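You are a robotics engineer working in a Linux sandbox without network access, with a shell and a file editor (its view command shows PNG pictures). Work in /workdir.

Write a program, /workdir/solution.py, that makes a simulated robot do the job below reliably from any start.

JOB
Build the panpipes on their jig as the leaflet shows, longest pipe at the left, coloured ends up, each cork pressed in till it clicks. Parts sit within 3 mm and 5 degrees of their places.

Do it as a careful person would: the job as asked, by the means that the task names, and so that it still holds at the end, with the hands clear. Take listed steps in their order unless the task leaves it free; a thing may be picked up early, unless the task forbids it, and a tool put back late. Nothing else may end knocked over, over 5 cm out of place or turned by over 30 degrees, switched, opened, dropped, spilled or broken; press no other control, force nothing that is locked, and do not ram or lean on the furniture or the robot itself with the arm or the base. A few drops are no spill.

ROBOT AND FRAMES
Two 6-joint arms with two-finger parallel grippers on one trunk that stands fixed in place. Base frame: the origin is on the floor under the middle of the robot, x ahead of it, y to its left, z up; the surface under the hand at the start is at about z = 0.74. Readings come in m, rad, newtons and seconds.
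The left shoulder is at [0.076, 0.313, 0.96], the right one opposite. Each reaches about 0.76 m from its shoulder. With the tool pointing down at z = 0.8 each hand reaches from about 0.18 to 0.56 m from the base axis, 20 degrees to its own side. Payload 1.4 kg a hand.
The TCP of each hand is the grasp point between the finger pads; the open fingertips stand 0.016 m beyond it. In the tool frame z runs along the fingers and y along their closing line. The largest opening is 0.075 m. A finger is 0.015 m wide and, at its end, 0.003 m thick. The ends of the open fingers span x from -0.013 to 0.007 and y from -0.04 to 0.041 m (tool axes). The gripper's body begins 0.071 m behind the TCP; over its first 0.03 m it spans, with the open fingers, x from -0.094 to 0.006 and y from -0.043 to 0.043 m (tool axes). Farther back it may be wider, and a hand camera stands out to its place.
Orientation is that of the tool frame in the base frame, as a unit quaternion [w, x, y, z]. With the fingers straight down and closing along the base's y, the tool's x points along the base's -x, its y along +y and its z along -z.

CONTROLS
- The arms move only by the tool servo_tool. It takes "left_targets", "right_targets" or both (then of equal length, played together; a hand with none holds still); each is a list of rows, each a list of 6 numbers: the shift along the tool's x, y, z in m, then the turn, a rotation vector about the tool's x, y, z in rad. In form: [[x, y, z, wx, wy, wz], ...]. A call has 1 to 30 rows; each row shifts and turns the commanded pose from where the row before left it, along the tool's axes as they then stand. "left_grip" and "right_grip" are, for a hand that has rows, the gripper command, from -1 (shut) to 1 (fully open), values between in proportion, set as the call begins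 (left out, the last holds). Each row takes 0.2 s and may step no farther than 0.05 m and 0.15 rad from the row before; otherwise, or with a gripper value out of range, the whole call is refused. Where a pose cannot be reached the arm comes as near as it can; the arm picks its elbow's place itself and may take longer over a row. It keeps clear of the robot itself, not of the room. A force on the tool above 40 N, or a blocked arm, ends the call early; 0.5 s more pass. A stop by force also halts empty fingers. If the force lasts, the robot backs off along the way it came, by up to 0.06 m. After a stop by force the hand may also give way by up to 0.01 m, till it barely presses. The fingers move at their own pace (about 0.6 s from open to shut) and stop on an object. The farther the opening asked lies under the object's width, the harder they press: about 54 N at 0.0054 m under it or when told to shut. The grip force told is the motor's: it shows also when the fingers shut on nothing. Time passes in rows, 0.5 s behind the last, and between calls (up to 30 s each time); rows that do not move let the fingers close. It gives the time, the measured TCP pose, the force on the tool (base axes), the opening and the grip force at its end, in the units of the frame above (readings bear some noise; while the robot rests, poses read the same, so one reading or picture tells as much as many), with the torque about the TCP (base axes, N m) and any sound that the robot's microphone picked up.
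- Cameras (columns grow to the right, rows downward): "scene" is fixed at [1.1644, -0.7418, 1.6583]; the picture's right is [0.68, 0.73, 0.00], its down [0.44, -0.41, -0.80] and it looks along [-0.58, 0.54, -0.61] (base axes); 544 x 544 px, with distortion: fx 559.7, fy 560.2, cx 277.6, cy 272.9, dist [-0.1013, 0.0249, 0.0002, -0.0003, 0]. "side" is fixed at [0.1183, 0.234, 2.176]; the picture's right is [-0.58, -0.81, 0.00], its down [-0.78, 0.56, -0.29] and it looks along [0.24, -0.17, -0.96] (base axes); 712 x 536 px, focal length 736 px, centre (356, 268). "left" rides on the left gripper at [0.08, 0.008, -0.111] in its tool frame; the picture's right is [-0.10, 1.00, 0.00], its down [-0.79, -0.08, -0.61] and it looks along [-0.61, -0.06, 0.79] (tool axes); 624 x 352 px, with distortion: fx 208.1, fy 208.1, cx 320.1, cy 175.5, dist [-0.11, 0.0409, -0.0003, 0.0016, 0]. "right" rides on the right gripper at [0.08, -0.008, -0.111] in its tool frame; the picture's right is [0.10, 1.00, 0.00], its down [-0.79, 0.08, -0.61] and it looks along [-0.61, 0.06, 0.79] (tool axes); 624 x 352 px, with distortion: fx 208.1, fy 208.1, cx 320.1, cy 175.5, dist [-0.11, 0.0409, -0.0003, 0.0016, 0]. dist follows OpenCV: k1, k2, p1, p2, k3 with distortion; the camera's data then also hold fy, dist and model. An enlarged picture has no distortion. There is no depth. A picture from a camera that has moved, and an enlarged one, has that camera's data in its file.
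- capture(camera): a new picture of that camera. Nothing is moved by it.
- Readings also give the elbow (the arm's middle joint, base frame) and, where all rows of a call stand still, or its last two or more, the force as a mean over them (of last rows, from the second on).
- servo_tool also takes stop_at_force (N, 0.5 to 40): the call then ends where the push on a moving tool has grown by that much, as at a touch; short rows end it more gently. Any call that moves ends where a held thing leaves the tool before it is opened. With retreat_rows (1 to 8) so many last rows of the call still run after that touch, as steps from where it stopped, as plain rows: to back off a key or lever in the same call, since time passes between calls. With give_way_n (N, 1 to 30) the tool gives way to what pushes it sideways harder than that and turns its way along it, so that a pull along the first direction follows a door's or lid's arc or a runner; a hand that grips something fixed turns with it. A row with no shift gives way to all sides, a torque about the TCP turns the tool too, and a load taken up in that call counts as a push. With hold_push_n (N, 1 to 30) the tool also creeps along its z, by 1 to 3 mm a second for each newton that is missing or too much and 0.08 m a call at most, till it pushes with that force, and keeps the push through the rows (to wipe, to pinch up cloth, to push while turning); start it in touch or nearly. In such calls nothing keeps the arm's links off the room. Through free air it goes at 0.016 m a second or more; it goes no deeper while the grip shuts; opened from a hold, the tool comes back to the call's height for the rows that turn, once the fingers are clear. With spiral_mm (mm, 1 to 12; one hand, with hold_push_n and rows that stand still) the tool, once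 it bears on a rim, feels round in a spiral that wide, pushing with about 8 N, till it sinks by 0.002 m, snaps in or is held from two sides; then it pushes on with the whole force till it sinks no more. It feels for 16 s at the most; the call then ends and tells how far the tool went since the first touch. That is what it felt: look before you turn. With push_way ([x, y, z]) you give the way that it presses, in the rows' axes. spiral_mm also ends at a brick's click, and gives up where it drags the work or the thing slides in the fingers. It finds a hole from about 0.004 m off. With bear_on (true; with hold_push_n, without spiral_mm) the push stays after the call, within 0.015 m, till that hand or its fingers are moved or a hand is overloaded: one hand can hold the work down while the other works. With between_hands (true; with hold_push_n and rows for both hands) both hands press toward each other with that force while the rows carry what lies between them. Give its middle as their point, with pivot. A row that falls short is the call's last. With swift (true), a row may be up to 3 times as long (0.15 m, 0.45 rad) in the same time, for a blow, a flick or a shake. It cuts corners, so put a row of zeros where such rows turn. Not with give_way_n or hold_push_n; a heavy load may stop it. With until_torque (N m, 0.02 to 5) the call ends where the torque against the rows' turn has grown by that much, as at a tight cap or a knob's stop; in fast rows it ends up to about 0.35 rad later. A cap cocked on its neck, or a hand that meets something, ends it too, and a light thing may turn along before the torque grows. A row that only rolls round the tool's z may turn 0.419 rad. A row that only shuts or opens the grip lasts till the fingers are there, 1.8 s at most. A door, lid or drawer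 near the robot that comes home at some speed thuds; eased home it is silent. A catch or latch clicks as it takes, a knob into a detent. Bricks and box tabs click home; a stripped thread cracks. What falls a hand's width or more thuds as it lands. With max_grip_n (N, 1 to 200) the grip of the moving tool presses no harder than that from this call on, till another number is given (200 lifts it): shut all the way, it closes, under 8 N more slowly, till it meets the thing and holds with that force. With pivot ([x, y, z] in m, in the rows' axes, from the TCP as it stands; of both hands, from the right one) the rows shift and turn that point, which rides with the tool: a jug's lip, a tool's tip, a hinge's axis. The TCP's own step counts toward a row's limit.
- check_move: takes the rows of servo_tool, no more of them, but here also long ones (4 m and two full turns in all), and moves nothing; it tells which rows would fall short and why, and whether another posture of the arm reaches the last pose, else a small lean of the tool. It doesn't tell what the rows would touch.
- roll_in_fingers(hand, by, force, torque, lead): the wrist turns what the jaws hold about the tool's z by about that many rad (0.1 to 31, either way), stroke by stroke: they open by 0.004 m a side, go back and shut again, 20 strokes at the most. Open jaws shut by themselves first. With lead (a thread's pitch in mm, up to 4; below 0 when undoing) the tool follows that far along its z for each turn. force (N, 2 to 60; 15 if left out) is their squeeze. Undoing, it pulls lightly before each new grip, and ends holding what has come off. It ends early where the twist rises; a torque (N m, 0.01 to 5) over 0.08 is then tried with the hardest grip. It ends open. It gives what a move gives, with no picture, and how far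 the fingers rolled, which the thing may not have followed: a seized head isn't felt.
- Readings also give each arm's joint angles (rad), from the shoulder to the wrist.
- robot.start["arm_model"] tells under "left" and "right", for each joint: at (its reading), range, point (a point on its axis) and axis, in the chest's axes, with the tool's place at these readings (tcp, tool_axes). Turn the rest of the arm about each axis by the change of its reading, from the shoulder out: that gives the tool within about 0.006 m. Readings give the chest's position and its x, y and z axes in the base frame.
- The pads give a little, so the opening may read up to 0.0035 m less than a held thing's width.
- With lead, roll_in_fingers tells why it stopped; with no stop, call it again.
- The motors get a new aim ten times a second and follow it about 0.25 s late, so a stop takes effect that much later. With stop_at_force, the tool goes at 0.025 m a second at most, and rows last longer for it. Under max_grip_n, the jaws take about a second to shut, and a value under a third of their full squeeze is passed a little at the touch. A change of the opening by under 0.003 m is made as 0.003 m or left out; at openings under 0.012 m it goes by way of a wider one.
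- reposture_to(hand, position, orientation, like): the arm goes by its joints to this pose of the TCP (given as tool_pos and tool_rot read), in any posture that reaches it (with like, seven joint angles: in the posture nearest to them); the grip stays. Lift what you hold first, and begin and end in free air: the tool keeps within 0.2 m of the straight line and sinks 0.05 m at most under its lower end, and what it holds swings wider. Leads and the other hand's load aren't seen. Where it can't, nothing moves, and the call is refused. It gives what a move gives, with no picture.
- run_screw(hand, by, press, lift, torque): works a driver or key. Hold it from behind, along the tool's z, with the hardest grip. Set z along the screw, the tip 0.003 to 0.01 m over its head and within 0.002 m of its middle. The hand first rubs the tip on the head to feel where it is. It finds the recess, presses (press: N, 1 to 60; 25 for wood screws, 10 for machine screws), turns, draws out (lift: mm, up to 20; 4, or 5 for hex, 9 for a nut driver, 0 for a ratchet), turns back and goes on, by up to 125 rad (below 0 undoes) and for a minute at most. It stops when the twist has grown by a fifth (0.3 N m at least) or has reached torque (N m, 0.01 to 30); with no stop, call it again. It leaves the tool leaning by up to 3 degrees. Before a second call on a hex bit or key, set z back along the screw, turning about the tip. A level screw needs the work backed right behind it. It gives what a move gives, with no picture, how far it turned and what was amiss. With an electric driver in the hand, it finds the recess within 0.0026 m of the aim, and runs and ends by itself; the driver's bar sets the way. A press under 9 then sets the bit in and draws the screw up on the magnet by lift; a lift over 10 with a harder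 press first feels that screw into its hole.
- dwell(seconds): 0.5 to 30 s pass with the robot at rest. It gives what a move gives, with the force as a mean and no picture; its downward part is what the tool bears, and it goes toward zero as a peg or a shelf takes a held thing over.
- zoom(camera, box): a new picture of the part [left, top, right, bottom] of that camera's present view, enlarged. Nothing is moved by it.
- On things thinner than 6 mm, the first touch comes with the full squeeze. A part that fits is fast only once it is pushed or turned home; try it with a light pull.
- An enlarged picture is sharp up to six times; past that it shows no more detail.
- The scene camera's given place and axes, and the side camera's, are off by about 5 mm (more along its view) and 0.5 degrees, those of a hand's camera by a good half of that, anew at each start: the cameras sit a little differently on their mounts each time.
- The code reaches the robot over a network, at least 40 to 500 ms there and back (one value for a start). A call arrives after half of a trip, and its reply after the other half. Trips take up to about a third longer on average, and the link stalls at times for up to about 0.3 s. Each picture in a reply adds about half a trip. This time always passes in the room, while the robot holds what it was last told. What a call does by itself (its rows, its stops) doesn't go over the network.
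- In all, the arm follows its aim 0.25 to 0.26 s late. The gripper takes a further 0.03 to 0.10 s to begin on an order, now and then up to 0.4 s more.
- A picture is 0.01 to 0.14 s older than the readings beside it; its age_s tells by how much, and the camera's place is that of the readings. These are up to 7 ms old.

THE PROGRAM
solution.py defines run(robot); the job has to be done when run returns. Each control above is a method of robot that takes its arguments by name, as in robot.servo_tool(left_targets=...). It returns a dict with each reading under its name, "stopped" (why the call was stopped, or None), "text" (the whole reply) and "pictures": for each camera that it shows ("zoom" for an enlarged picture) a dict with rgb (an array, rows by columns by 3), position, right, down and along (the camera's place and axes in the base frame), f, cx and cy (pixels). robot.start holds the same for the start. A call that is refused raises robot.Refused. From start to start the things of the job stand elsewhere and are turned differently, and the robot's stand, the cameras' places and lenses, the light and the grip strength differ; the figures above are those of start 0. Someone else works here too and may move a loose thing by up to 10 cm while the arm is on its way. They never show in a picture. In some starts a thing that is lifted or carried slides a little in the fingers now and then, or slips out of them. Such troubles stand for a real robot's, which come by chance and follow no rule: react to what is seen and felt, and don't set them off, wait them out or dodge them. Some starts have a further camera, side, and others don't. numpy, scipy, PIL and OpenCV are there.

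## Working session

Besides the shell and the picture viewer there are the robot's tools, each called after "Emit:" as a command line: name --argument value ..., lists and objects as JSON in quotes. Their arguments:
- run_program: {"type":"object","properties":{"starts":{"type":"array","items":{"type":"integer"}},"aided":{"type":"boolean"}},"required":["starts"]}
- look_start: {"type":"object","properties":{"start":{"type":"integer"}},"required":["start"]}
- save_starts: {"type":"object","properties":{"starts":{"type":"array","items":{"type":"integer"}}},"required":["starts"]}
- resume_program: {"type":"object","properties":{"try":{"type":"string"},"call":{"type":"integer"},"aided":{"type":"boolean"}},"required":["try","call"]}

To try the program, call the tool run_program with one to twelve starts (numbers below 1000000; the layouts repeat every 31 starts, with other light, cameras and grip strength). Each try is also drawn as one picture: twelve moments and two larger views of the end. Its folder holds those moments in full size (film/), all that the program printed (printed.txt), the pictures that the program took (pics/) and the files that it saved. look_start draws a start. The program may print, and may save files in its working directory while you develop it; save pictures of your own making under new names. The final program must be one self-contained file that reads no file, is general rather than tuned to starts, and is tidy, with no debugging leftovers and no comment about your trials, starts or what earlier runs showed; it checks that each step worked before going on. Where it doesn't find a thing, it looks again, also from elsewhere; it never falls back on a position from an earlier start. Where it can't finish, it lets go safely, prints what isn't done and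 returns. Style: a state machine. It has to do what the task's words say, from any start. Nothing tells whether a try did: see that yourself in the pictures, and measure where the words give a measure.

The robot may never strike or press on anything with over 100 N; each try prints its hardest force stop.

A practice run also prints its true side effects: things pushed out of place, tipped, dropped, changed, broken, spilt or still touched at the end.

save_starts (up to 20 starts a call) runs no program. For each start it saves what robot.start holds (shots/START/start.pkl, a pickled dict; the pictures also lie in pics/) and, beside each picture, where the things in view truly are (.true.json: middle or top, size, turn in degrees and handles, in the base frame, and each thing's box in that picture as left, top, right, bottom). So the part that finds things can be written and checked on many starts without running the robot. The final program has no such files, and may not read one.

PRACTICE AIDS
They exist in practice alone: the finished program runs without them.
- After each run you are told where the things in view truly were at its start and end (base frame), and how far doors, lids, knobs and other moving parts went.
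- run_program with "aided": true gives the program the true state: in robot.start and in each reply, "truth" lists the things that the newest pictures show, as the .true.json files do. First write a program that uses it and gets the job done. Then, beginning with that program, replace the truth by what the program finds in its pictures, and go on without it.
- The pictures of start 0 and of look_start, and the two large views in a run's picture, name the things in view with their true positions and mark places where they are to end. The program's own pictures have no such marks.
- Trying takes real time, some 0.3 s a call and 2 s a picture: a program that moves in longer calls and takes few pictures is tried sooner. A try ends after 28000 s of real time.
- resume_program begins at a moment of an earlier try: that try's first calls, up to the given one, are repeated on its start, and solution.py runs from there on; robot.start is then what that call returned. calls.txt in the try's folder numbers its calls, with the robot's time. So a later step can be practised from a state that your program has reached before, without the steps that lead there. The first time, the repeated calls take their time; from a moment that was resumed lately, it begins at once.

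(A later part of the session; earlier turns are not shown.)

```bash
cd /workdir; wc -l src/*; cat build.sh; cat src/00_head* src/10_math* src/20_shape* src/25_arm*
```

```text
     7 src/00_head.py
   119 src/10_math.py
   165 src/20_shape.py
   109 src/25_arm.py
   113 src/30_things.py
   308 src/40_vision.py
   128 src/50_belief.py
   270 src/60_planning.py
   205 src/70_control.py
   223 src/75_world.py
    94 src/78_moves.py
   438 src/80_job.py
    10 src/90_run.py
  2189 total
#!/bin/bash
# usage: build.sh            -> final program
#        build.sh dev [line] -> with hooks, and an extra line such as STOP=... or RESUME=...
cd /workdir; cat src/[0-9]*.py > solution.py
if [ "$1" = dev ]; then sed -e '/^RESTORE$/{r restore.py' -e 'd}' debug.py >> solution.py; echo "$2" >> solution.py; fi
python3 -m py_compile solution.py && python3 -m pyflakes solution.py 2>/dev/null
true
"""Builds the panpipes on their jig: plain band, long pipes, short pipes, strap band, and the corks pressed home.

Everything is found and measured by fitting edge models to the pictures of the hands' cameras. One Kalman filter
holds the places of the things together with the errors of the arms' readings. One hand carries a part while the
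other's camera watches it go in. The class Job, at the end of the file, is the state machine.
"""

import collections
import contextlib
import copy
import functools
import itertools

import cv2
import numpy as np
from scipy import linalg, ndimage
from scipy.spatial import ConvexHull
from scipy.spatial.transform import Rotation

MM = 0.001
DEG = np.pi / 180
EX, EY, EZ = np.eye(3)
RANDOM = np.random.default_rng(0)


# ---------------------------------------------------------------- rigid motions

def unit(v):
    v = np.asarray(v, float)
    return v / np.maximum(np.linalg.norm(v, axis=-1, keepdims=True), 1e-12)


def norm(v):
    return float(np.linalg.norm(v))


def rot(vector):
    return cv2.Rodrigues(np.asarray(vector, float))[0]


def rot_vector(R):
    return Rotation.from_matrix(R).as_rotvec()


def rot_between(a, b):
    """The shortest rotation that takes direction a to direction b."""
    axis = np.cross(a, b)
    return rot(unit(axis) * np.arctan2(norm(axis), np.dot(a, b)))


def pose(R=np.eye(3), p=(0, 0, 0)):
    T = np.eye(4)
    T[:3, :3], T[:3, 3] = R, p
    return T


def spins(axis, angles):
    """Poses (..., 4, 4) that turn about one axis by each of the angles."""
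    K, angles = np.zeros((4, 4)), np.asarray(angles, float)[..., None, None]
    K[:3, :3] = np.cross(np.eye(3), axis)
    return np.eye(4) + np.sin(angles) * K + (1 - np.cos(angles)) * (K @ K)


def flat_pose(x, y, z, yaw):
    return pose(rot(EZ * yaw), (x, y, z))


def shift(v):
    return pose(p=v)


def raised(T, height):
    return shift(EZ * height) @ T


def upward(*heights):
    return np.array([shift(EZ * height) for height in heights])


def inv(T):
    return pose(T[:3, :3].T, -T[:3, :3].T @ T[:3, 3])


def apply(T, points):
    """Points moved by a pose; with a stack of poses, one set of points for each."""
    if T.ndim > 2:
        return points @ np.swapaxes(T[..., :3, :3], -1, -2) + T[..., None, :3, 3]
    return np.asarray(points, float) @ T[:3, :3].T + T[:3, 3]


def to_pose(step):
    """Pose of a six-vector: shift, then rotation vector."""
    return pose(rot(step[3:]), step[:3])


def to_step(T):
    return np.r_[T[:3, 3], rot_vector(T[:3, :3])]


def blend(A, B, share):
    """The pose that lies this share of the straight way from A to B."""
    return pose(A[:3, :3] @ rot(share * rot_vector(A[:3, :3].T @ B[:3, :3])), A[:3, 3] + share * (B[:3, 3] - A[:3, 3]))


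def adjoint(T):
    """Maps a small step from the frame T into the frame in which T is given."""
    R, p = T[:3, :3], T[:3, 3]
    return np.block([[R, np.cross(p, R.T).T], [np.zeros((3, 3)), R]])


def spread(shifts, turns):
    """Covariance of a step, from standard deviations in mm and degrees."""
    return np.diag(np.r_[np.ones(3) * shifts * MM, np.ones(3) * turns * DEG] ** 2)


def carry_spread(cov, T):
    A = adjoint(T)
    return A @ cov @ A.T


def yaw_of(v):
    return float(np.arctan2(v[1], v[0]))


def angle_between(a, b):
    return float(np.arctan2(norm(np.cross(a, b)), np.dot(a, b)))


# ---------------------------------------------------------------- shapes

PAINTED = 2


class Shape:
    """A rigid thing: convex solids, balls that fill it, and samples of the edges that show in pictures.

    Sizes are given in mm. An edge sample is a row of: centre, tangent, the normals of the two faces
    that meet there, rounding radius, kind (+-1 for a cylinder's outline, or PAINTED), weight.
    tint weighs the logarithms of red, green and blue so that the thing stands out from the table by 1.
    """

    def __init__(self, step=2.5, tint=None):
        self.step, self.tint = step, tint
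        self.edges = np.zeros((0, 15))
        self.planes, self.first_plane = np.zeros((0, 4)), []
        self.solids = np.zeros((0, 7))
        self.balls = np.zeros((0, 4))
        self.low, self.high = np.full(3, np.inf), np.full(3, -np.inf)

    def _add_edges(self, centres, tangents, n1, n2, radius=0.0, kind=0, weight=1.0):
        if weight > 0:
            n = len(centres)
            vectors = [np.broadcast_to(v, (n, 3)) for v in (centres * MM, tangents, n1, n2)]
            rows = np.hstack(vectors + [np.tile([radius * MM, kind, weight], (n, 1))])
            self.edges = np.vstack([self.edges, rows])

    def line(self, a, b, n1, n2, **how):
        a, b = np.asarray(a, float), np.asarray(b, float)
        n = max(1, int(norm(b - a) / self.step + 0.37))
        self._add_edges(a + np.outer((np.arange(n) + 0.5) / n, b - a), unit(b - a), n1, n2, **how)

    def print_on(self, corners, normal, weight=1.0):
        """A convex patch of another colour on a face."""
        corners = np.asarray(corners, float)
        for a, b in zip(corners, np.roll(corners, -1, 0)):
            inward = unit(np.cross(normal, b - a))
            inward *= np.sign(inward @ (corners.mean(0) - a))
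            self.line(a, b, normal, inward, kind=PAINTED, weight=weight)

    def hull(self, corners):
        corners = np.asarray(corners, float) * MM
        planes = ConvexHull(corners).equations
        planes = planes[np.unique(planes.round(5), axis=0, return_index=True)[1]]
        self.first_plane.append(len(self.planes))
        self.planes = np.vstack([self.planes, planes])
        self.low, self.high = np.minimum(self.low, corners.min(0)), np.maximum(self.high, corners.max(0))
        return self

    def box_edges(self, low, high, rounding, weight=(1, 1, 1), foot=0.4, hollow=False):
        """The edges of an upright box, or of the hollow of a sleeve; weight is by the edges' direction.

        The bottom edges, which lie in shade, count by the factor foot.
        """
        middle, half = (low + high) / 2, (high - low) / 2
        flip = np.array([-1, -1, 1]) if hollow else np.ones(3)
        inner = half - rounding * flip
        for k, s, t in itertools.product(range(2 if hollow else 3), (-1, 1), (-1, 1)):
            along, n1, n2 = np.eye(3)[k], s * np.eye(3)[k - 1], t * np.eye(3)[k - 2]
            centre = middle + (n1 + n2) * inner
            self.line(centre - along * (half - rounding), centre + along * (half - rounding), n1 * flip, n2 * flip,
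                      radius=rounding, weight=weight[k] * (foot if min(n1[2], n2[2]) < 0 else 1))

    def box(self, low, high, rounding=0.0, weight=1.0, foot=0.4):
        low, high = np.minimum(low, high).astype(float), np.maximum(low, high).astype(float)
        middle, half = (low + high) / 2, (high - low) / 2
        self.box_edges(low, high, rounding, [weight] * 3, foot)
        self.solids = np.vstack([self.solids, np.r_[middle, half, 0] * MM])
        return self.hull(middle + np.array(list(itertools.product((-1, 1), repeat=3))) * (half - 0.3 * rounding))

    def circle(self, x, y, z, r, n1=(0, 1), n2=(0, 1), weight=1.0):
        """A level circle; the faces' normals are given as (outward, upward)."""
        n = max(8, int(2 * np.pi * r / self.step + 0.37))
        turn = (np.arange(n) + 0.5) * 2 * np.pi / n
        out = np.c_[np.cos(turn), np.sin(turn), np.zeros(n)]
        self._add_edges(np.array([x, y, z]) + r * out, np.cross(EZ, out),
                        out * n1[0] + EZ * n1[1], out * n2[0] + EZ * n2[1], weight=weight)

    def round(self, x, y, r, low, high, chamfer=(0.0, 0.0), weight=1.0, ends=(1.0, 1.0)):
        """An upright cylinder with chamfers at its bottom and top; ends weighs the edges there."""
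        for side in (-1, 1):
            self.line((x, y, low + chamfer[0]), (x, y, high - chamfer[1]), EZ, EZ, radius=r, kind=side, weight=weight)
        rings = []
        for z, c, up, w in zip((low, high), chamfer, (-1, 1), ends):
            slope = unit([1, up]) if c else (0, up)
            self.circle(x, y, z - up * c, r, (1, 0), slope, weight * w)
            if c:
                self.circle(x, y, z, r - c, slope, (0, up), weight * w)
            rings.append((z - up * c / 2, r - 0.1))
        self.solids = np.vstack([self.solids, np.array([x, y, (low + high) / 2, 0, 0, (high - low) / 2, r]) * MM])
        turn = np.arange(16) * np.pi / 8
        return self.hull([(x + q * np.cos(a), y + q * np.sin(a), z) for z, q in rings for a in turn])

    def fill(self, low, high, radius, gap):
        """Balls that stand for a box (or a line) in clearance checks."""
        axes = [np.linspace(a, b, int(np.ceil(abs(b - a) / gap)) + 1) for a, b in zip(low, high)]
        centres = np.array(list(itertools.product(*axes)))
        self.balls = np.vstack([self.balls, np.c_[centres, np.full(len(centres), radius)] * MM])
        return self

    def corners(self):
        return np.array(list(itertools.product(*zip(self.low, self.high))))

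    def outline(self, eye):
        """Edge points, tangents, outward directions (zero at creases), weights and which of them can show."""
        e = self.edges
        centre, tangent, n1, n2 = e[:, 0:3], e[:, 3:6], e[:, 6:9], e[:, 9:12]
        radius, kind, weight = e[:, 12:13], e[:, 13:14], e[:, 14]
        view = unit(eye - centre)
        facing = (n1 * view).sum(1)
        front1, front2 = facing > 0, (n2 * view).sum(1) > 0
        across, bisector = unit(np.cross(tangent, view)), unit(n1 + n2)
        tube, painted = np.abs(kind[:, 0]) == 1, kind[:, 0] == PAINTED
        rim = ~painted & (tube | (front1 != front2))
        outward = across * np.where(tube[:, None], kind, np.sign((across * bisector).sum(1, keepdims=True)))
        points = centre + radius * np.where(rim[:, None], outward, bisector)
        crease = (kind[:, 0] == 0) & front1 & front2 & (radius[:, 0] < 1.3 * MM)
        weight = weight * np.where(painted, np.clip(3 * facing - 0.5, 0, 1), np.where(rim, 1, 0.35))
        outward = np.where(painted[:, None], n2, outward * rim[:, None])
        return points, tangent, outward, weight, rim | crease | (painted & (weight > 0))

    def hides(self, points, eye, margin):
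        """Which points the solids, grown by margin, hide from the eye."""
        normals, offsets = self.planes[:, :3], self.planes[:, 3] - margin
        at_point, at_eye = points @ normals.T + offsets, eye @ normals.T + offsets
        cut = at_point / np.where(at_point == at_eye, 1e-12, at_point - at_eye)
        enter = np.maximum.reduceat(np.where(at_point > 0, np.where(at_eye > 0, 2, cut), 0), self.first_plane, 1)
        leave = np.minimum.reduceat(np.where((at_point <= 0) & (at_eye > 0), cut, 1), self.first_plane, 1)
        return (enter < leave).any(1)

    def distance(self, points):
        """Each point's distance from the boxes and cylinders; negative inside."""
        beyond = np.abs(points[:, None] - self.solids[:, :3]) - self.solids[:, 3:6]
        x, y, z = beyond[..., 0], beyond[..., 1], beyond[..., 2]
        level = np.hypot(np.maximum(x, 0), np.maximum(y, 0)) + np.minimum(np.maximum(x, y), 0) - self.solids[:, 6]
        return (np.hypot(np.maximum(level, 0), np.maximum(z, 0)) + np.minimum(np.maximum(level, z), 0)).min(1)


def hidden(points, eye, bodies, margin=0.0):
    """Which points one of the bodies (shape, pose) hides from the eye."""
    result = np.zeros(len(points), bool)
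    rays = points - eye
    for shape, T in bodies:
        middle = apply(T, (shape.low + shape.high) / 2) - eye
        nearest = rays * np.clip(rays @ middle / (rays * rays).sum(1), 0, 1)[:, None]
        near = ~result & (np.linalg.norm(nearest - middle, axis=1) < norm(shape.high - shape.low) / 2 + 3 * MM)
        if near.any():
            back = inv(T)
            result[near] = shape.hides(apply(back, points[near]), apply(back, eye), margin)
    return result


def gaps_to(shape, poses, bodies):
    """For each of a shape's poses: its least distance from the bodies, below zero where it would lie inside one."""
    centres = apply(poses, shape.balls[:, :3]).reshape(-1, 3)
    gaps = np.full(len(centres), 1.0)
    for body, T in bodies:
        local = apply(inv(T), centres)
        near = np.flatnonzero(((local > body.low - 0.05) & (local < body.high + 0.05)).all(1))
        if len(near):
            gaps[near] = np.minimum(gaps[near], body.distance(local[near]))
    return (gaps.reshape(len(poses), -1) - shape.balls[:, 3]).min(1, initial=1.0)


# ---------------------------------------------------------------- the arms' geometry

HANDS = ("left", "right")
SIDE = {"left": 1, "right": -1}
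UPPER_ARM, FOREARM, WRIST_LINK, SHOULDER_STEP = 0.264, np.array([0.245, 0, 0.06]), 0.074, 0.02
WRIST_TO_TCP = np.array([0.044, 0, 0.1663])
TOOL_AHEAD = np.array([[0, 0, 1.0], [0, 1, 0], [-1, 0, 0]])
TOOL_DOWN = np.diag([-1.0, 1, -1])
JOINT_LOW = np.array([-1.7, -0.9, 0.30, -1.535, -1.535, -2.059])
JOINT_HIGH = np.array([1.7, 2.059, 2.85, 1.535, 1.535, 2.059])
JOINT_AXES = np.array([EZ, EY, EY, EY, EZ, EX])


def arm_base(hand):
    return np.array([0.06, 0.3 * SIDE[hand], 0.96])


def link_poses(hand, q):
    """The frames of the six joints and of the tool, for joint angles (..., 6) in this file's own signs."""
    offsets = (arm_base(hand), EX * SHOULDER_STEP, EZ * UPPER_ARM, FOREARM, EX * WRIST_LINK, np.zeros(3))
    angles = np.moveaxis(q - np.array([0, 0, np.pi / 2, 0, 0, 0]), -1, 0)
    T, frames = np.eye(4), []
    for offset, axis, angle in zip(offsets, JOINT_AXES, angles):
        T = T @ shift(offset) @ spins(axis, angle)
        frames.append(T)
    return frames + [T @ pose(TOOL_AHEAD, TOOL_AHEAD @ WRIST_TO_TCP)]


def joint_angles(hand, T, bias=0.0):
    """Joint angles for tool poses (..., 4, 4), and how far (rad) inside their ranges they lie, with and without the bias."""
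    R = T[..., :3, :3]
    wrist = T[..., :3, 3] - R @ WRIST_TO_TCP - arm_base(hand)
    swing = np.arctan2(wrist[..., 1], wrist[..., 0])
    M = R @ TOOL_AHEAD.T
    c, s = np.cos(swing)[..., None], np.sin(swing)[..., None]
    out, across = c * M[..., 0, :] + s * M[..., 1, :], c * M[..., 1, :] - s * M[..., 0, :]
    pitch = np.arctan2(-M[..., 2, 0], out[..., 0])
    r = np.hypot(wrist[..., 0], wrist[..., 1]) - SHOULDER_STEP - WRIST_LINK * np.cos(pitch)
    z = wrist[..., 2] + WRIST_LINK * np.sin(pitch)
    forearm = norm(FOREARM)
    cosine = (r * r + z * z - UPPER_ARM ** 2 - forearm ** 2) / (2 * UPPER_ARM * forearm)
    bend = np.arccos(np.clip(cosine, -1, 1))
    shoulder = np.arctan2(r, z) - np.arctan2(forearm * np.sin(bend), UPPER_ARM + forearm * np.cos(bend))
    elbow = bend + np.arctan2(FOREARM[2], FOREARM[0])
    q = np.stack([swing, shoulder, elbow, pitch - shoulder - elbow + np.pi / 2,
                  np.arcsin(np.clip(across[..., 0], -1, 1)), np.arctan2(-across[..., 2], across[..., 1])], -1)
    room = np.minimum(q - np.maximum(bias, 0) - JOINT_LOW, JOINT_HIGH + np.minimum(bias, 0) - q) * [1, 1, 0.6, 1, 1, 1]
    return q, room.min(-1) - 5 * np.maximum(cosine - 1, 0)


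def point_slopes(frames, point):
    """How a point (..., 3) that rides on the tool moves with each joint: (..., 6, 3)."""
    return np.stack([np.cross(F[..., :3, :3] @ axis, point - F[..., :3, 3]) for F, axis in zip(frames, JOINT_AXES)], -2)


def tool_rotation(heading, tilt=0.0, lean=0.0):
    """Fingers down, the camera looking along heading; tilt swings the fingers that way, lean sideways."""
    return rot(EZ * heading) @ rot(EX * lean) @ rot(-EY * tilt) @ TOOL_DOWN


TIP, FINGER_FRONT, FINGER_BACK = 16.0, 6.5, -5.8
# Cuts through a finger: z, how far back it reaches in x, and its inner and outer face in y.
FINGER_CUTS = ((TIP, FINGER_BACK, 0.0, 2.9), (-10.9, -31.3, 0.9, 7.6), (-34.0, -56.0, 2.9, 17.2), (-59.0, -92.0, 4.0, 28.0))


@functools.lru_cache(maxsize=64)
def hand_shape(gap):
    """The gripper with its fingers gap mm apart, in the tool frame."""
    s = Shape(1.5)
    slope = unit([-1, 0, 1])
    for e in (-1, 1):
        cuts = [np.array([(x, e * (gap / 2 + y), z) for x in (FINGER_FRONT, back) for y in (inner, outer)])
                for z, back, inner, outer in FINGER_CUTS]
        for near, far in zip(cuts, cuts[1:]):
            s.hull(np.vstack([near, far]))
        for near, far in zip(cuts[:2], cuts[1:3]):
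            s.line(near[1], far[1], EX, unit([0, e, 0.3]))
            s.line(near[0], far[0], EX, -e * EY, weight=0.3)
            s.line(near[2], far[2], -e * EY, slope, weight=0.6)
        s.line(cuts[0][0], cuts[0][1], EX, EZ, weight=4)
        s.line(cuts[0][0], cuts[0][2], -e * EY, EZ)
        heights, backs, inners, outers = np.array(FINGER_CUTS[::-1]).T
        for z in (14.4, 11, 7, 2, -4, -11, -20, -31, -46):
            back, inner, outer = (np.interp(z, heights, v) for v in (backs, inners, outers))
            r, y = (outer - inner) / 2, e * (gap / 2 + (inner + outer) / 2)
            s.fill((back + 1.2 * r, y, z), (FINGER_FRONT - r, y, z), r, 2.3 * r)
        s.fill((-82, e * (gap / 2 + 18), -60), (-4, e * (gap / 2 + 18), -60), 12, 20)
    s.box((-94, -46, -100), (6, 46, -62), weight=0).fill((-79, -31, -80), (-9, 31, -80), 18, 31)
    s.round(-44, 0, 32, -200, -100, weight=0).fill((-44, 0, -120), (-44, 0, -180), 35, 30)
    return s


def make_links(grown=0):
    """Rough bodies of the upper arm, the forearm and the wrist, by the number of their joint."""
    def box(low, high):
        return Shape().box(np.subtract(low, grown), np.add(high, grown), weight=0)

    return {1: box((-35, -42, -30), (35, 42, 295)).fill((0, 0, 60), (0, 0, 264), 48, 52),
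            2: box((-30, -40, 15), (275, 40, 92)).fill((20, 0, 52), (245, 0, 52), 46, 45),
            3: box((-32, -40, -32), (108, 40, 92)).fill((0, 0, 5), (74, 0, 55), 44, 74)}


LINKS, LINK_BULKS = make_links(), make_links(14)
CAMERA_STALK = Shape().box((-15, -14, -128), (96, 14, -100), weight=0)
CAMERA_STALK.fill((0, 0, -116), (60, 0, -116), 10, 15).fill((82, -6, -114), (82, 6, -114), 18, 12)
HAND_BULK = Shape().box((-94, -66, -200), (8, 66, -45), weight=0).box((-50, -48, -45), (8, 48, TIP), weight=0)
TRUNK = Shape().box((-150, -420, 700), (175, 420, 870), weight=0).round(0, 0, 45, 870, 2000, weight=0)
```

```bash
cd /workdir; cat src/30_things* src/40_vision* src/50_belief*
```

```text
# ---------------------------------------------------------------- the things of the job (mm)

TABLE, NEAR_EDGE = 0.74, 0.18
YELLOW, RED, BLUE = (-8.0, 16.0, -8.0), (3.0, -4.8, 1.8), (-2.8, 0.0, 2.8)
PITCH = 21.0
JIG_TOP, SEAT_TOP, LIP_TOP, PEG_TOP, POST_TOP = 20.0, 30.0, 33.4, 50.0, 62.0
BAND_LENGTH, BAND_WIDTH, BAND_HEIGHT, BAND_WALL, TAB_HEIGHT = 174.0, 27.0, 16.0, 3.0, 7.0
PIPE_LENGTHS = (172, 154, 138, 117, 105, 90, 81, 73)
PIPE_RADIUS, BORE = 9.0, 6.45
CORK_HEAD, CORK_STEM = 13.0, 9.0
STAND_TOP, STAND_PEG, BLOCK_TOP = 12.0, 34.0, 18.0
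LEAFLET_LEAN = 25 * DEG
STAND_PEGS = ((52, 0), (52, -52), (52, 52), (0, 52), (0, -52), (-52, 0), (-52, -52), (-52, 52))
BLOCK_HOLES = [(x, y) for x in (-47, 0, 47) for y in (-47, 0, 47) if x or y]


def peg_offset(k):
    """Where peg k (0 is the leftmost) stands along the jig, in mm."""
    return (3.5 - k) * PITCH


def make_jig():
    s = Shape()
    s.box((-34.7, -124, 0), (34.7, 124, JIG_TOP), 2.5, foot=0.15)
    for k in range(8):
        s.round(0, peg_offset(k), 6, JIG_TOP, PEG_TOP, (0, 2), ends=(0.4, 1))
    for e in (-1, 1):
        s.box((-20, e * 83.4, JIG_TOP), (20, e * 108, SEAT_TOP), 1)
        s.box((-20, e * 87.5, SEAT_TOP), (20, e * 92.5, LIP_TOP), 0.7, weight=0.3)
        for f in (-1, 1):
            s.box((f * 14, e * 83.5, SEAT_TOP), (f * 20, e * 87.5, LIP_TOP), 0.7, weight=0.3)
        s.round(0, e * 100, 4.95, SEAT_TOP, POST_TOP, (0, 1), ends=(0.2, 1))
        s.box((-10, e * 124, 0), (10, e * 145, 2), weight=0).round(0, e * 135, 4.5, 2, 5, weight=0)
        s.print_on([(-35.1, e * y, z) for y, z in ((49.8, 4.1), (100.2, 4.1), (100.2, 15.7), (49.8, 15.7))], -EX, 1.4)
    return s


def make_band(tint, tabs):
    """A band, about its middle, with its length along y."""
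    s = Shape(2.5, tint)
    w, l, h, t = BAND_WIDTH / 2, BAND_LENGTH / 2, BAND_HEIGHT / 2, BAND_WALL
    outer, inner = np.array([w, l, h]), np.array([w - t, l - t, h])
    s.box_edges(-outer, outer, 0.8, (3, 1, 3), 0.7)
    s.box_edges(-inner, inner, 0.8, (3, 0.8, 3), 0.7, hollow=True)
    for e in (-1, 1):
        s.box((e * (w - t), -l, -h), (e * w, l, h), 0.8, weight=0).box((-w, e * (l - t), -h), (w, e * l, h), 0.8, weight=0)
        s.fill((e * (w - 4), 4 - l, -4), (e * (w - 4), l - 4, 4), 4, 14)
        if tabs:
            s.box((-7, e * (l - 2), -h), (7, e * 107, TAB_HEIGHT - h), 0.8, weight=1.5, foot=0.7)
            s.fill((-3.5, e * 94, 3.5 - h), (3.5, e * 103.5, 3.5 - h), 3.5, 10)
        x = e * (w + 0.25)
        for z in (-5.5, 5.5):
            s.print_on([(x, -83.5, z - 0.8), (x, 83.5, z - 0.8), (x, 83.5, z + 0.8), (x, -83.5, z + 0.8)], e * EX, 0.3)
        for y in np.arange(-7, 8) * 11.14:
            s.print_on([(x, y - 4.9, 0), (x, y, 4.2), (x, y + 4.9, 0), (x, y, -4.2)], e * EX, 0.5)
    return s


def make_pipe(length):
    """A pipe, about its bottom end, with its coloured ring near the top."""
    s = Shape(2.0, YELLOW)
    s.round(0, 0, PIPE_RADIUS, 0, length, weight=0.6, ends=(2.5, 3))
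    s.circle(0, 0, length, BORE, weight=4)
    s.circle(0, 0, 0, BORE, (0, -1), (0, -1), weight=4)
    for below in (4.8, 12.8):
        s.circle(0, 0, length - below, PIPE_RADIUS, (1, 0), (1, 0), weight=4)
    return s.fill((0, 0, 6), (0, 0, length - 6), PIPE_RADIUS, 9)


def make_cork():
    """A cork, about the underside of its head, with the stem downward."""
    s = Shape(1.2, YELLOW)
    s.round(0, 0, PIPE_RADIUS, 0, CORK_HEAD, (0.8, 0.8)).round(0, 0, 6, -CORK_STEM, 0, (0.8, 0), ends=(1, 0.3))
    return s.fill((0, 0, 6.5), (0, 0, 6.5), 9, 1).fill((0, 0, -4), (0, 0, -4), 6, 1)


def make_stand(pipes=()):
    """The stand with these pipes on it, as one shape."""
    s = Shape(3.0, YELLOW if pipes else None).box((-67, -67, 0), (67, 67, STAND_TOP), 2, weight=0.5, foot=0.3)
    for k, (x, y) in enumerate(STAND_PEGS):
        if k not in pipes:
            s.round(x, y, 4.5, STAND_TOP, STAND_TOP + STAND_PEG, weight=0)
            continue
        top = STAND_TOP + PIPE_LENGTHS[k]
        s.round(x, y, PIPE_RADIUS, STAND_TOP, top, ends=(0.3, 1.5)).fill((x, y, 40), (x, y, top - 25), 9, 60)
        s.circle(x, y, top, BORE, weight=3)
        for below in (4.8, 12.8):
            s.circle(x, y, top - below, PIPE_RADIUS, (1, 0), (1, 0), weight=3)
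    return s


def make_leaflet():
    """The sheet on its easel, about the middle of its lower edge. Its size varies: it is seen by its foot, and given room."""
    s = Shape(5.0, BLUE).box((1, -255, 0), (4, 255, 340), weight=0)
    s.line((0, -210, 0), (0, 210, 0), -EX, -EZ)
    for e in (-1, 1):
        s.line((0, e * 210, 0), (0, e * 210, 70), -EX, e * EY, weight=0.7)
    return s.fill((0, -170, 25), (0, 170, 25), 5, 50)


def make_block():
    s = Shape().box((-65, -65, 0), (65, 65, BLOCK_TOP), 0.3, foot=0.3)
    for x, y in BLOCK_HOLES:
        s.circle(x, y, BLOCK_TOP, 6.6, weight=4)
    return s


JIG, STAND, BLOCK, LEAFLET, CORK = make_jig(), make_stand(), make_block(), make_leaflet(), make_cork()
PLAIN_BAND, STRAP_BAND = make_band(RED, False), make_band(BLUE, True)
PIPES = [make_pipe(length) for length in PIPE_LENGTHS]


# ---------------------------------------------------------------- pictures and edge fitting

CLEAR_EDGE, ENOUGH_SEEN, OVERLAP = 0.035, 15, 0.006


class View:
    """A picture with its camera; blinds() gives the robot's own bodies as (shape, pose).

    A view with a frame takes its pose from what is believed about that frame.
    """

    def __init__(self, picture, frame=None, blinds=list):
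        self.rgb = np.asarray(picture["rgb"])
        axes = np.array([picture["right"], picture["down"], picture["along"]], float).T
        self.pose = pose(Rotation.from_matrix(axes).as_matrix(), picture["position"])
        self.f, self.fy = picture["f"], picture.get("fy", picture["f"])
        self.centre = np.array([picture["cx"], picture["cy"]]) - 0.5
        self.lens = picture.get("dist")
        self.size = np.array(self.rgb.shape[1::-1])
        self.frame, self.blinds = frame, blinds
        self._cache = {}

    def update(self):
        self.pose = self.frame.pose
        return self

    def _cached(self, key, make):
        if key not in self._cache:
            self._cache[key] = make()
        return self._cache[key]

    def to_pixels(self, local):
        """Pixels of points given in the camera's frame."""
        depth = np.maximum(local[..., 2], 1e-3)
        x, y = local[..., 0] / depth, local[..., 1] / depth
        if self.lens is not None:
            k1, k2, p1, p2, k3 = self.lens
            r2 = np.minimum(x * x + y * y, 4.0)
            gain = 1 + r2 * (k1 + r2 * (k2 + r2 * k3))
            x, y = (x * gain + 2 * p1 * x * y + p2 * (r2 + 2 * x * x),
                    y * gain + 2 * p2 * x * y + p1 * (r2 + 2 * y * y))
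        return np.stack([x * self.f, y * self.fy], -1) + self.centre

    def project(self, points):
        return self.to_pixels(apply(inv(self.pose), points))

    def inside(self, pixels, border=3):
        return ((pixels > border) & (pixels < self.size - 1 - border)).all(-1)

    def covered(self, points, others=()):
        """Which points the robot or one of the other bodies hides."""
        eye = self.pose[:3, 3]
        return hidden(points, eye, self.blinds(), 1.2 * MM) | hidden(points, eye, others, -0.2 * MM)

    def shows(self, points, others):
        return self.inside(self.project(points)) & ~self.covered(points, others)

    def tinted(self, tint):
        """Per pixel: how strongly it has the tint."""
        def make():
            logs = np.log(cv2.GaussianBlur(self.rgb.astype(np.float32), (0, 0), 0.8) + 12)
            return logs @ np.float32(tint)
        return self._cached(("tinted", tint), make)

    def stands_out(self, tint):
        """Per pixel, from 0 to 1: how far it stands out from the table by the tint."""
        def make():
            image = self.tinted(tint)
            return np.clip(image - ndimage.median_filter(image[::12, ::12], 17).repeat(12, 0).repeat(12, 1)
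                           [:image.shape[0], :image.shape[1]] - 0.4, 0, 1)
        return self._cached(("stands out", tint), make)

    def gradients(self):
        """Gradients of brightness, yellowness and warmth, relative to the light round about."""
        def make():
            image = cv2.GaussianBlur(self.rgb.astype(np.float32), (0, 0), 0.6)
            light = cv2.GaussianBlur(image, (0, 0), 7) + 15
            mix = np.float32([[1 / 3, 1 / 3, 1 / 3], [-1.1, 2.2, -1.1], [0.6, 0, -0.6]])
            return [cv2.transform(cv2.Scharr(image, cv2.CV_32F, dx, 1 - dx) / (32 * light), mix) for dx in (1, 0)]
        return self._cached("gradients", make)

    def edge_strength(self, pixels, normals):
        """How strongly an edge with the given normal shows at each pixel."""
        gx, gy = (sample(g, pixels) for g in self.gradients())
        nx, ny = normals[:, None, None, 0], normals[:, None, None, 1]
        across = ((gx * nx + gy * ny) ** 2).sum(-1)
        along = ((gx * ny - gy * nx) ** 2).sum(-1)
        return np.sqrt(across) * (across / (across + along + 1e-9)) ** 2

    def edge_maps(self, blur, tint):
        """How near each pixel is to a clear edge: 8 maps by its normal, then 16 for edges where the tint ends."""
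        def spread_out(strength):
            disc = cv2.getStructuringElement(cv2.MORPH_ELLIPSE, (2 * blur + 1, 2 * blur + 1))
            near = cv2.GaussianBlur(cv2.dilate(strength, disc), (0, 0), 0.5 * blur + 0.3)
            return near - 0.7 * cv2.blur(near, (25, 25))

        def directed():
            gx, gy = (cv2.GaussianBlur(g, (0, 0), 0.6) for g in self.gradients())
            xx, xy, yy = (gx * gx).sum(-1), (gx * gy).sum(-1), (gy * gy).sum(-1)
            total = xx + yy + 1e-9
            clear = total / (total + CLEAR_EDGE ** 2)
            return [clear * ((c * c * xx + 2 * c * s * xy + s * s * yy) / total) ** 5 for c, s in COMPASS[:8]]

        def make():
            plain = self._cached("directed", directed)
            maps = list(self._cached(("plain", blur), lambda: [spread_out(m) for m in plain]))
            if tint:
                image = cv2.GaussianBlur(self.tinted(tint), (0, 0), 0.8)
                fx, fy = (cv2.Scharr(image, cv2.CV_32F, dx, 1 - dx) / -9 for dx in (1, 0))
                maps += [spread_out(plain[k % 8] * np.clip(c * fx + s * fy, 0.15, 1)) for k, (c, s) in enumerate(COMPASS)]
            return np.array(maps)
        return self._cached(("maps", blur, tint), make)


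COMPASS = np.float32([(np.cos(a), np.sin(a)) for a in np.arange(16) * np.pi / 8])


def sample(image, pixels):
    return cv2.remap(image, pixels.astype(np.float32), None, cv2.INTER_LINEAR, borderMode=cv2.BORDER_REPLICATE)


class Outline:
    """The visible edge samples of a shape in one view, with their pixel motion per step of its pose."""

    def __init__(self, view, shape, T, others=(), border=3, limit=900):
        eye = view.pose[:3, 3]
        points, tangents, outward, weights, keep = shape.outline(apply(inv(T), eye))
        keep = np.flatnonzero(keep & view.inside(view.project(apply(T, points)), border))
        keep = keep[np.linspace(0, len(keep) - 1, min(len(keep), limit)).astype(int)]
        self.in_frame = float(weights[keep].sum())
        keep = keep[~hidden(apply(T, points[keep]), eye, [(shape, T)], -0.25 * MM)]
        keep = keep[~view.covered(apply(T, points[keep]), others)]
        self.view, self.tint, self.index, self.points = view, shape.tint, keep, points[keep]
        world = apply(T, self.points)
        self.pixels = view.project(world)
        moves = np.stack([view.project(world + 1e-5 * axis) - self.pixels for axis in T[:3, :3].T], -1) / 1e-5
        along, out = ((moves @ v[keep][..., None])[..., 0] for v in (tangents, outward))
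        normals = unit(along[:, ::-1] * [1, -1])
        self.normals = normals * np.where((normals * out).sum(1) < 0, -1, 1)[:, None]
        scale = view.f / np.linalg.norm(world - eye, axis=1)
        self.weights = weights[keep] * np.minimum(1, 1.5 * np.linalg.norm(along, axis=1) / scale)
        self.moves = np.concatenate([moves, np.cross(self.points[:, None], moves)], -1)
        self.slopes = (self.normals[:, None] @ self.moves)[:, 0]
        self.rim = outward[keep].any(1)
        self.signed = self.rim & (shape.tint is not None)
        if self.signed.any():
            beside = apply(T, self.points + 0.7 * MM * outward[keep])
            alike = [(shape, T)] + [(s, X) for s, X in others if s.tint == shape.tint]
            backed = hidden(beside + 0.2 * unit(beside - eye), eye, alike) & (shape.edges[keep, 13] != PAINTED)
            self.signed &= ~backed
            self.weights = self.weights * np.where(backed, 0.5, 1)

    def peaks(self, reach):
        """Offsets along each normal, and the strength of the edge crests found there."""
        offsets = np.arange(-reach - 2, reach + 2.1, 0.5)
        pixels = self.pixels[:, None] + offsets[:, None] * self.normals[:, None]
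        tracks = [pixels + k * self.normals[:, None, ::-1] * [1, -1] for k in (-1.2, 0, 1.2)]
        strength = sum(self.view.edge_strength(track, self.normals) for track in tracks) / 3
        before, here, after = strength[:, 2:-6], strength[:, 4:-4], strength[:, 6:-2]
        crest = (here > strength[:, 3:-5]) & (here >= strength[:, 5:-3])
        fine = np.clip(0.5 * (before - after) / np.minimum(before - 2 * here + after, -1e-9), -0.5, 0.5)
        clear = crest * here ** 2 / (here ** 2 + CLEAR_EDGE ** 2)
        if self.tint:
            tint = sum(sample(self.view.tinted(self.tint), track) for track in tracks) / 3
            clear = clear * np.where(self.signed[:, None], np.clip(1.3 * (tint[:, :-8] - tint[:, 8:]), 0.15, 1), 1)
        return offsets[4:-4] + fine, clear

    def rate(self, pixels, blur):
        """For trial positions (trials, samples, 2) of the samples: the weighted sum of their nearness to edges."""
        at = (pixels + 0.5).astype(int)
        compass = np.round(np.arctan2(self.normals[:, 1], self.normals[:, 0]) * 8 / np.pi).astype(int)
        x, y = (np.clip(at[..., k], 0, self.view.size[k] - 1) for k in (0, 1))
        near = self.view.edge_maps(blur, self.tint)[np.where(self.signed, 8 + compass % 16, compass % 8), y, x]
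        return (near * (x == at[..., 0]) * (y == at[..., 1])) @ self.weights


class Fit:
    """A fitted pose, its covariance, the share of the outline found on edges, and how much was in view."""

    def __init__(self, T, cov, share=0.0, seen=0.0):
        self.pose, self.cov, self.share, self.seen = T, cov, share, seen
        self.merit = share * seen / (seen + 8)
        self.accepted = False

    def __bool__(self):
        return self.accepted

    def reaches(self, share):
        return bool(self.share >= share and self.seen >= ENOUGH_SEEN)


def match_edges(offsets, strength, expected, width):
    """Soft choice among the crests on each normal: (offset, confidence)."""
    votes = strength * np.exp(-0.5 * ((offsets - expected[:, None]) / width) ** 2)
    total = votes.sum(1)
    return (votes * offsets).sum(1) / (total + 1e-9), total / (total + 0.2)


def refine(shape, T, views, cov, others=(), anchor=None, widths=(2.5, 1.5, 0.9)):
    """Pull a shape's outline onto the nearest edges; cov is the uncertainty of the pose anchor.

    A seventh unknown lets the whole outline swell or shrink a little, as blur and shading make it do.
    """
    anchor = T if anchor is None else anchor
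    stiffness = np.linalg.inv(linalg.block_diag(cov, 0.4 ** 2))
    for width in widths:
        outlines = [o for o in (Outline(v, shape, T, others) for v in views) if len(o.index)]
        if sum(len(o.index) for o in outlines) < 8:
            return Fit(anchor, cov)
        offsets, strength = (np.vstack(x) for x in zip(*[o.peaks(int(3 * width) + 1) for o in outlines]))
        slopes = np.vstack([np.c_[o.slopes, o.rim] for o in outlines])
        weights = np.concatenate([o.weights for o in outlines])
        trust = weights * min(0.5, 40 / weights.sum()) / (0.6 * width) ** 2
        drift, step = np.r_[to_step(inv(anchor) @ T), 0], np.zeros(7)
        for _ in range(8):
            found, sure = match_edges(offsets, strength, slopes @ step, width)
            information = slopes.T @ (slopes * (trust * sure)[:, None]) + stiffness
            step = np.linalg.solve(information, slopes.T @ (trust * sure * found) - stiffness @ drift)
        T = T @ to_pose(step[:6])
    on_edge = (strength * np.exp(-0.5 * (offsets - (slopes @ step)[:, None]) ** 2)).max(1)
    share = float(weights @ np.minimum(1, on_edge * 1.5) / weights.sum())
    return Fit(T, np.linalg.inv(information)[:6, :6], share, float(weights.sum()))


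def best_apart(places, values, count, apart):
    """Indices of the highest values whose places lie apart from each other."""
    chosen = []
    for k in np.argsort(-values)[:3000]:
        if not chosen or np.linalg.norm(places[chosen] - places[k], axis=1).min() > apart:
            chosen.append(k)
            if len(chosen) == count:
                break
    return np.array(chosen, int)


def search(shape, T, views, cov, others=(), tries=3):
    """Find a shape anywhere within the uncertainty cov of its pose T, then refine it."""
    rng = np.random.default_rng(0)
    outlines = [o for o in (Outline(v, shape, T, others, border=-25, limit=260) for v in views) if len(o.index)]
    if sum(len(o.index) for o in outlines) < 8:
        return Fit(T, cov)
    root = np.linalg.cholesky(cov)
    motion = np.vstack([o.slopes for o in outlines]) @ root
    pixels, axes = np.linalg.eigh(motion.T @ motion / len(motion))
    pixels, root = np.sqrt(np.maximum(pixels, 1e-6)), root @ axes

    def score(samples, blur):
        steps = samples @ root.T
        total = sum(o.rate(o.pixels + np.tensordot(steps, o.moves, (1, 2)), blur) for o in outlines)
        return total / sum(o.weights.sum() for o in outlines) - 0.002 * (samples ** 2).sum(1)

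    samples = rng.normal(size=(int(np.clip(np.prod(1 + pixels / 1.5) * 6, 100, 8000)), 6)) * 1.15
    samples[0] = 0
    samples = samples[best_apart(samples * pixels, score(samples, 3), min(24, len(samples) // 20), 3.0)]
    for blur, stride in ((3, 4.0), (3, 3.0), (3, 2.0), (1, 1.5), (1, 1.0), (1, 0.6)):
        moved = samples[:, None] + rng.normal(size=(len(samples), 60, 6)) * np.minimum(0.6, stride / pixels)
        moved[:, 0] = samples
        values = score(moved.reshape(-1, 6), blur).reshape(len(samples), -1)
        samples, values = moved[np.arange(len(samples)), values.argmax(1)], values.max(1)
    fits = [refine(shape, T @ to_pose(root @ samples[k]), views, cov, others, anchor=T)
            for k in best_apart(samples * pixels, values, tries, 2.0)
            if values[k] >= values.max() - 0.2 * abs(values.max())]
    return max(fits, key=lambda fit: fit.share)


def sweep(shape, stances, views, region, step, count, others=(), tile=0.1):
    """The likeliest poses of a shape that rests in one of the stances, anywhere in a region (x0, x1, y0, y1)."""
    x, y = np.meshgrid(np.arange(region[0], region[1], step), np.arange(region[2], region[3], step))
    grid = np.c_[x.ravel(), y.ravel(), np.zeros(x.size)]
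    tiles = np.floor((grid[:, :2] - grid[0, :2]) / tile) @ (1, 1000)
    core = shape.balls[np.linspace(0, len(shape.balls) - 1, min(len(shape.balls), 9)).astype(int), :3]
    shown = [unexplained(v, shape.tint, others) for v in views] if shape.tint else []
    found = []
    for stance in stances:
        colour = np.zeros(len(grid))
        for view, image in zip(views, shown):
            colour += sample(image, view.project(grid[:, None] + apply(stance, core))).mean(1) / len(views)
        likely = colour > max(0.2, np.sort(colour)[-min(len(colour), 150 * count)]) if shown else colour == 0
        for key in np.unique(tiles[likely]):
            index = np.flatnonzero(likely & (tiles == key))
            middle = grid[index].mean(0)
            total, weight = 0.0, 1e-9
            for view in views:
                o = Outline(view, shape, shift(middle) @ stance, others, limit=110)
                total = total + o.rate(view.project(grid[index, None] + apply(stance, o.points)), 3)
                weight += o.weights.sum() + 0.15 * o.in_frame + 2
            values = total / weight + 0.2 * colour[index]
            found += [(values[k], shift(grid[index[k]]) @ stance) for k in np.argsort(-values)[:25]]
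    if not found:
        return []
    values, poses = (np.array(column) for column in zip(*found))
    middles = apply(poses, (shape.low + shape.high)[None] / 2)[:, 0]
    return list(poses[best_apart(middles, values - (gaps_to(shape, poses, others) < -OVERLAP), count, 3 * step)])


def unexplained(view, tint, others):
    """Where the view shows the tint, apart from where the known bodies of that tint are."""
    image = view.stands_out(tint).copy()
    for shape, T in others:
        if shape.tint == tint or shape.tint is None and tint == YELLOW:
            for centre, half, radius in zip(shape.solids[:, :3], shape.solids[:, 3:6], shape.solids[:, 6]):
                if shape.tint or radius or shape is not BLOCK:
                    corners = centre + (half + [radius, radius, 0]) * list(itertools.product((-1, 1), repeat=3))
                    pixels = np.clip(view.project(apply(T, corners)), -5000, 5000).astype(np.int32)
                    cv2.fillConvexPoly(image, cv2.convexHull(pixels), 0.0)
    return image


# ---------------------------------------------------------------- what is believed about the world

class Frame:
    """An estimated pose, given in its parent's frame."""

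    def __init__(self, parent=None, local=None):
        self.parent, self.local, self.index = parent, local, None

    @property
    def pose(self):
        return self.parent.pose @ self.local if self.parent else self.local

    def slopes(self):
        return np.eye(6)

    def correct(self, change):
        self.local = self.local @ to_pose(change)


class Chain(Frame):
    """An arm's joints. Their true angles differ from the read ones by an offset and by sag under weight.

    The first joint bears no weight; in place of sag it has backlash.
    """

    DOUBT = np.diag(np.r_[1.0, 1.0, 1.0, 2.5, 2.5, 2.0, 0.1, 0.2, 0.3, 0.7, 0.7, 0.0] + 0.01) ** 2 * DEG ** 2
    BACKLASH, BACKLASH_DOUBT = 0.13 * DEG, np.diag(np.eye(12)[6] * 0.06 * DEG) ** 2
    MASSES = ((1, (0, 0, 0.13), 1.4), (2, (0.12, 0, 0.05), 1.0), (3, (0.07, 0, 0.04), 0.45),
              (4, (0.03, 0, 0), 0.4), (5, (0.08, 0, 0), 0.75))

    def __init__(self, hand, T):
        super().__init__()
        self.hand, self.errors = hand, np.zeros(12)
        self.read_q = joint_angles(hand, T)[0]
        self.read(T)

    def loads(self, q):
        """The torque of the arm's weight on each joint."""
        frames = link_poses(self.hand, q)
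        return np.array([sum(np.cross(apply(frames[i], at) - frames[j][:3, 3], -9.81 * mass * EZ)
                             for i, at, mass in self.MASSES if i >= j) @ (frames[j][:3, :3] @ JOINT_AXES[j])
                         for j in range(6)])

    def bias(self, q):
        return self.errors[:6] + self.errors[6:] * self.loads(q)

    def read(self, T, swings=()):
        """Take in a reading; swings are the angles that the first joint went through on the way."""
        q = joint_angles(self.hand, T)[0]
        for step in np.diff(np.r_[self.read_q[0], swings, q[0]]):
            self.errors[6] = np.clip(self.errors[6] - step, -self.BACKLASH, self.BACKLASH)
        self.read_q, self.levers = q, self.loads(q) + np.eye(6)[0]
        self.correct(np.zeros(12))

    def slopes(self):
        axes = np.array([adjoint(inv(self.local) @ F)[:, 3:] @ axis for F, axis in zip(self.frames, JOINT_AXES)]).T
        return np.hstack([axes, axes * self.levers])

    def correct(self, change):
        self.errors += change
        self.q = self.read_q + self.errors[:6] + self.errors[6:] * self.levers
        self.frames = link_poses(self.hand, self.q)
        self.local = self.frames[6]


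class Belief:
    """The joint uncertainty of all frames: a Kalman filter over their small errors."""

    def __init__(self):
        self.cov, self.frames = np.zeros((0, 0)), []

    def restart(self, frame, cov):
        """Give a frame this uncertainty, independent of all else."""
        if frame.index is None:
            frame.index = slice(len(self.cov), len(self.cov) + len(cov))
            self.cov = np.pad(self.cov, (0, len(cov)))
            self.frames.append(frame)
        self.loosen(frame, cov, keep=0.0)

    def loosen(self, frame, cov, keep=1.0):
        """Add to a frame's uncertainty, after scaling its present errors by keep."""
        self.cov[frame.index] *= np.reshape(keep, (-1, 1))
        self.cov[:, frame.index] *= keep
        self.cov[frame.index, frame.index] += cov

    def slopes(self, frame):
        result, carry = np.zeros((6, len(self.cov))), np.eye(6)
        while frame:
            result[:, frame.index] += carry @ frame.slopes()
            carry, frame = carry @ adjoint(inv(frame.local)), frame.parent
        return result

    def relation(self, frame, other):
        """How one frame's pose, as seen from another, depends on the errors; and its covariance."""
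        slopes = self.slopes(frame) - adjoint(inv(frame.pose) @ other.pose) @ self.slopes(other)
        return slopes, slopes @ self.cov @ slopes.T

    def absorb(self, slopes, before, step, after):
        """Take in that a relation has moved by step, and that its covariance has shrunk from before to after."""
        gain = self.cov @ slopes.T @ np.linalg.inv(before)
        change = gain @ step
        self.cov -= gain @ (before - after) @ gain.T
        self.cov = (self.cov + self.cov.T) / 2
        for frame in self.frames:
            if frame.local is not None:
                frame.correct(change[frame.index])


class Thing(Frame):
    """Something on the table, with the stances in which it can rest there. It is known while it has a local pose."""

    def __init__(self, name, shape, stances, step=0.005):
        super().__init__()
        self.name, self.shape, self.stances, self.step = name, shape, stances, step
        self.berth, self.last_seen = None, None

    @property
    def known(self):
        return self.local is not None and (not isinstance(self.parent, Thing) or self.parent.known)

    @property
    def middle(self):
        return apply(self.pose, (self.shape.low + self.shape.high) / 2)

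    def corners(self):
        return apply(self.pose, self.shape.corners())
```

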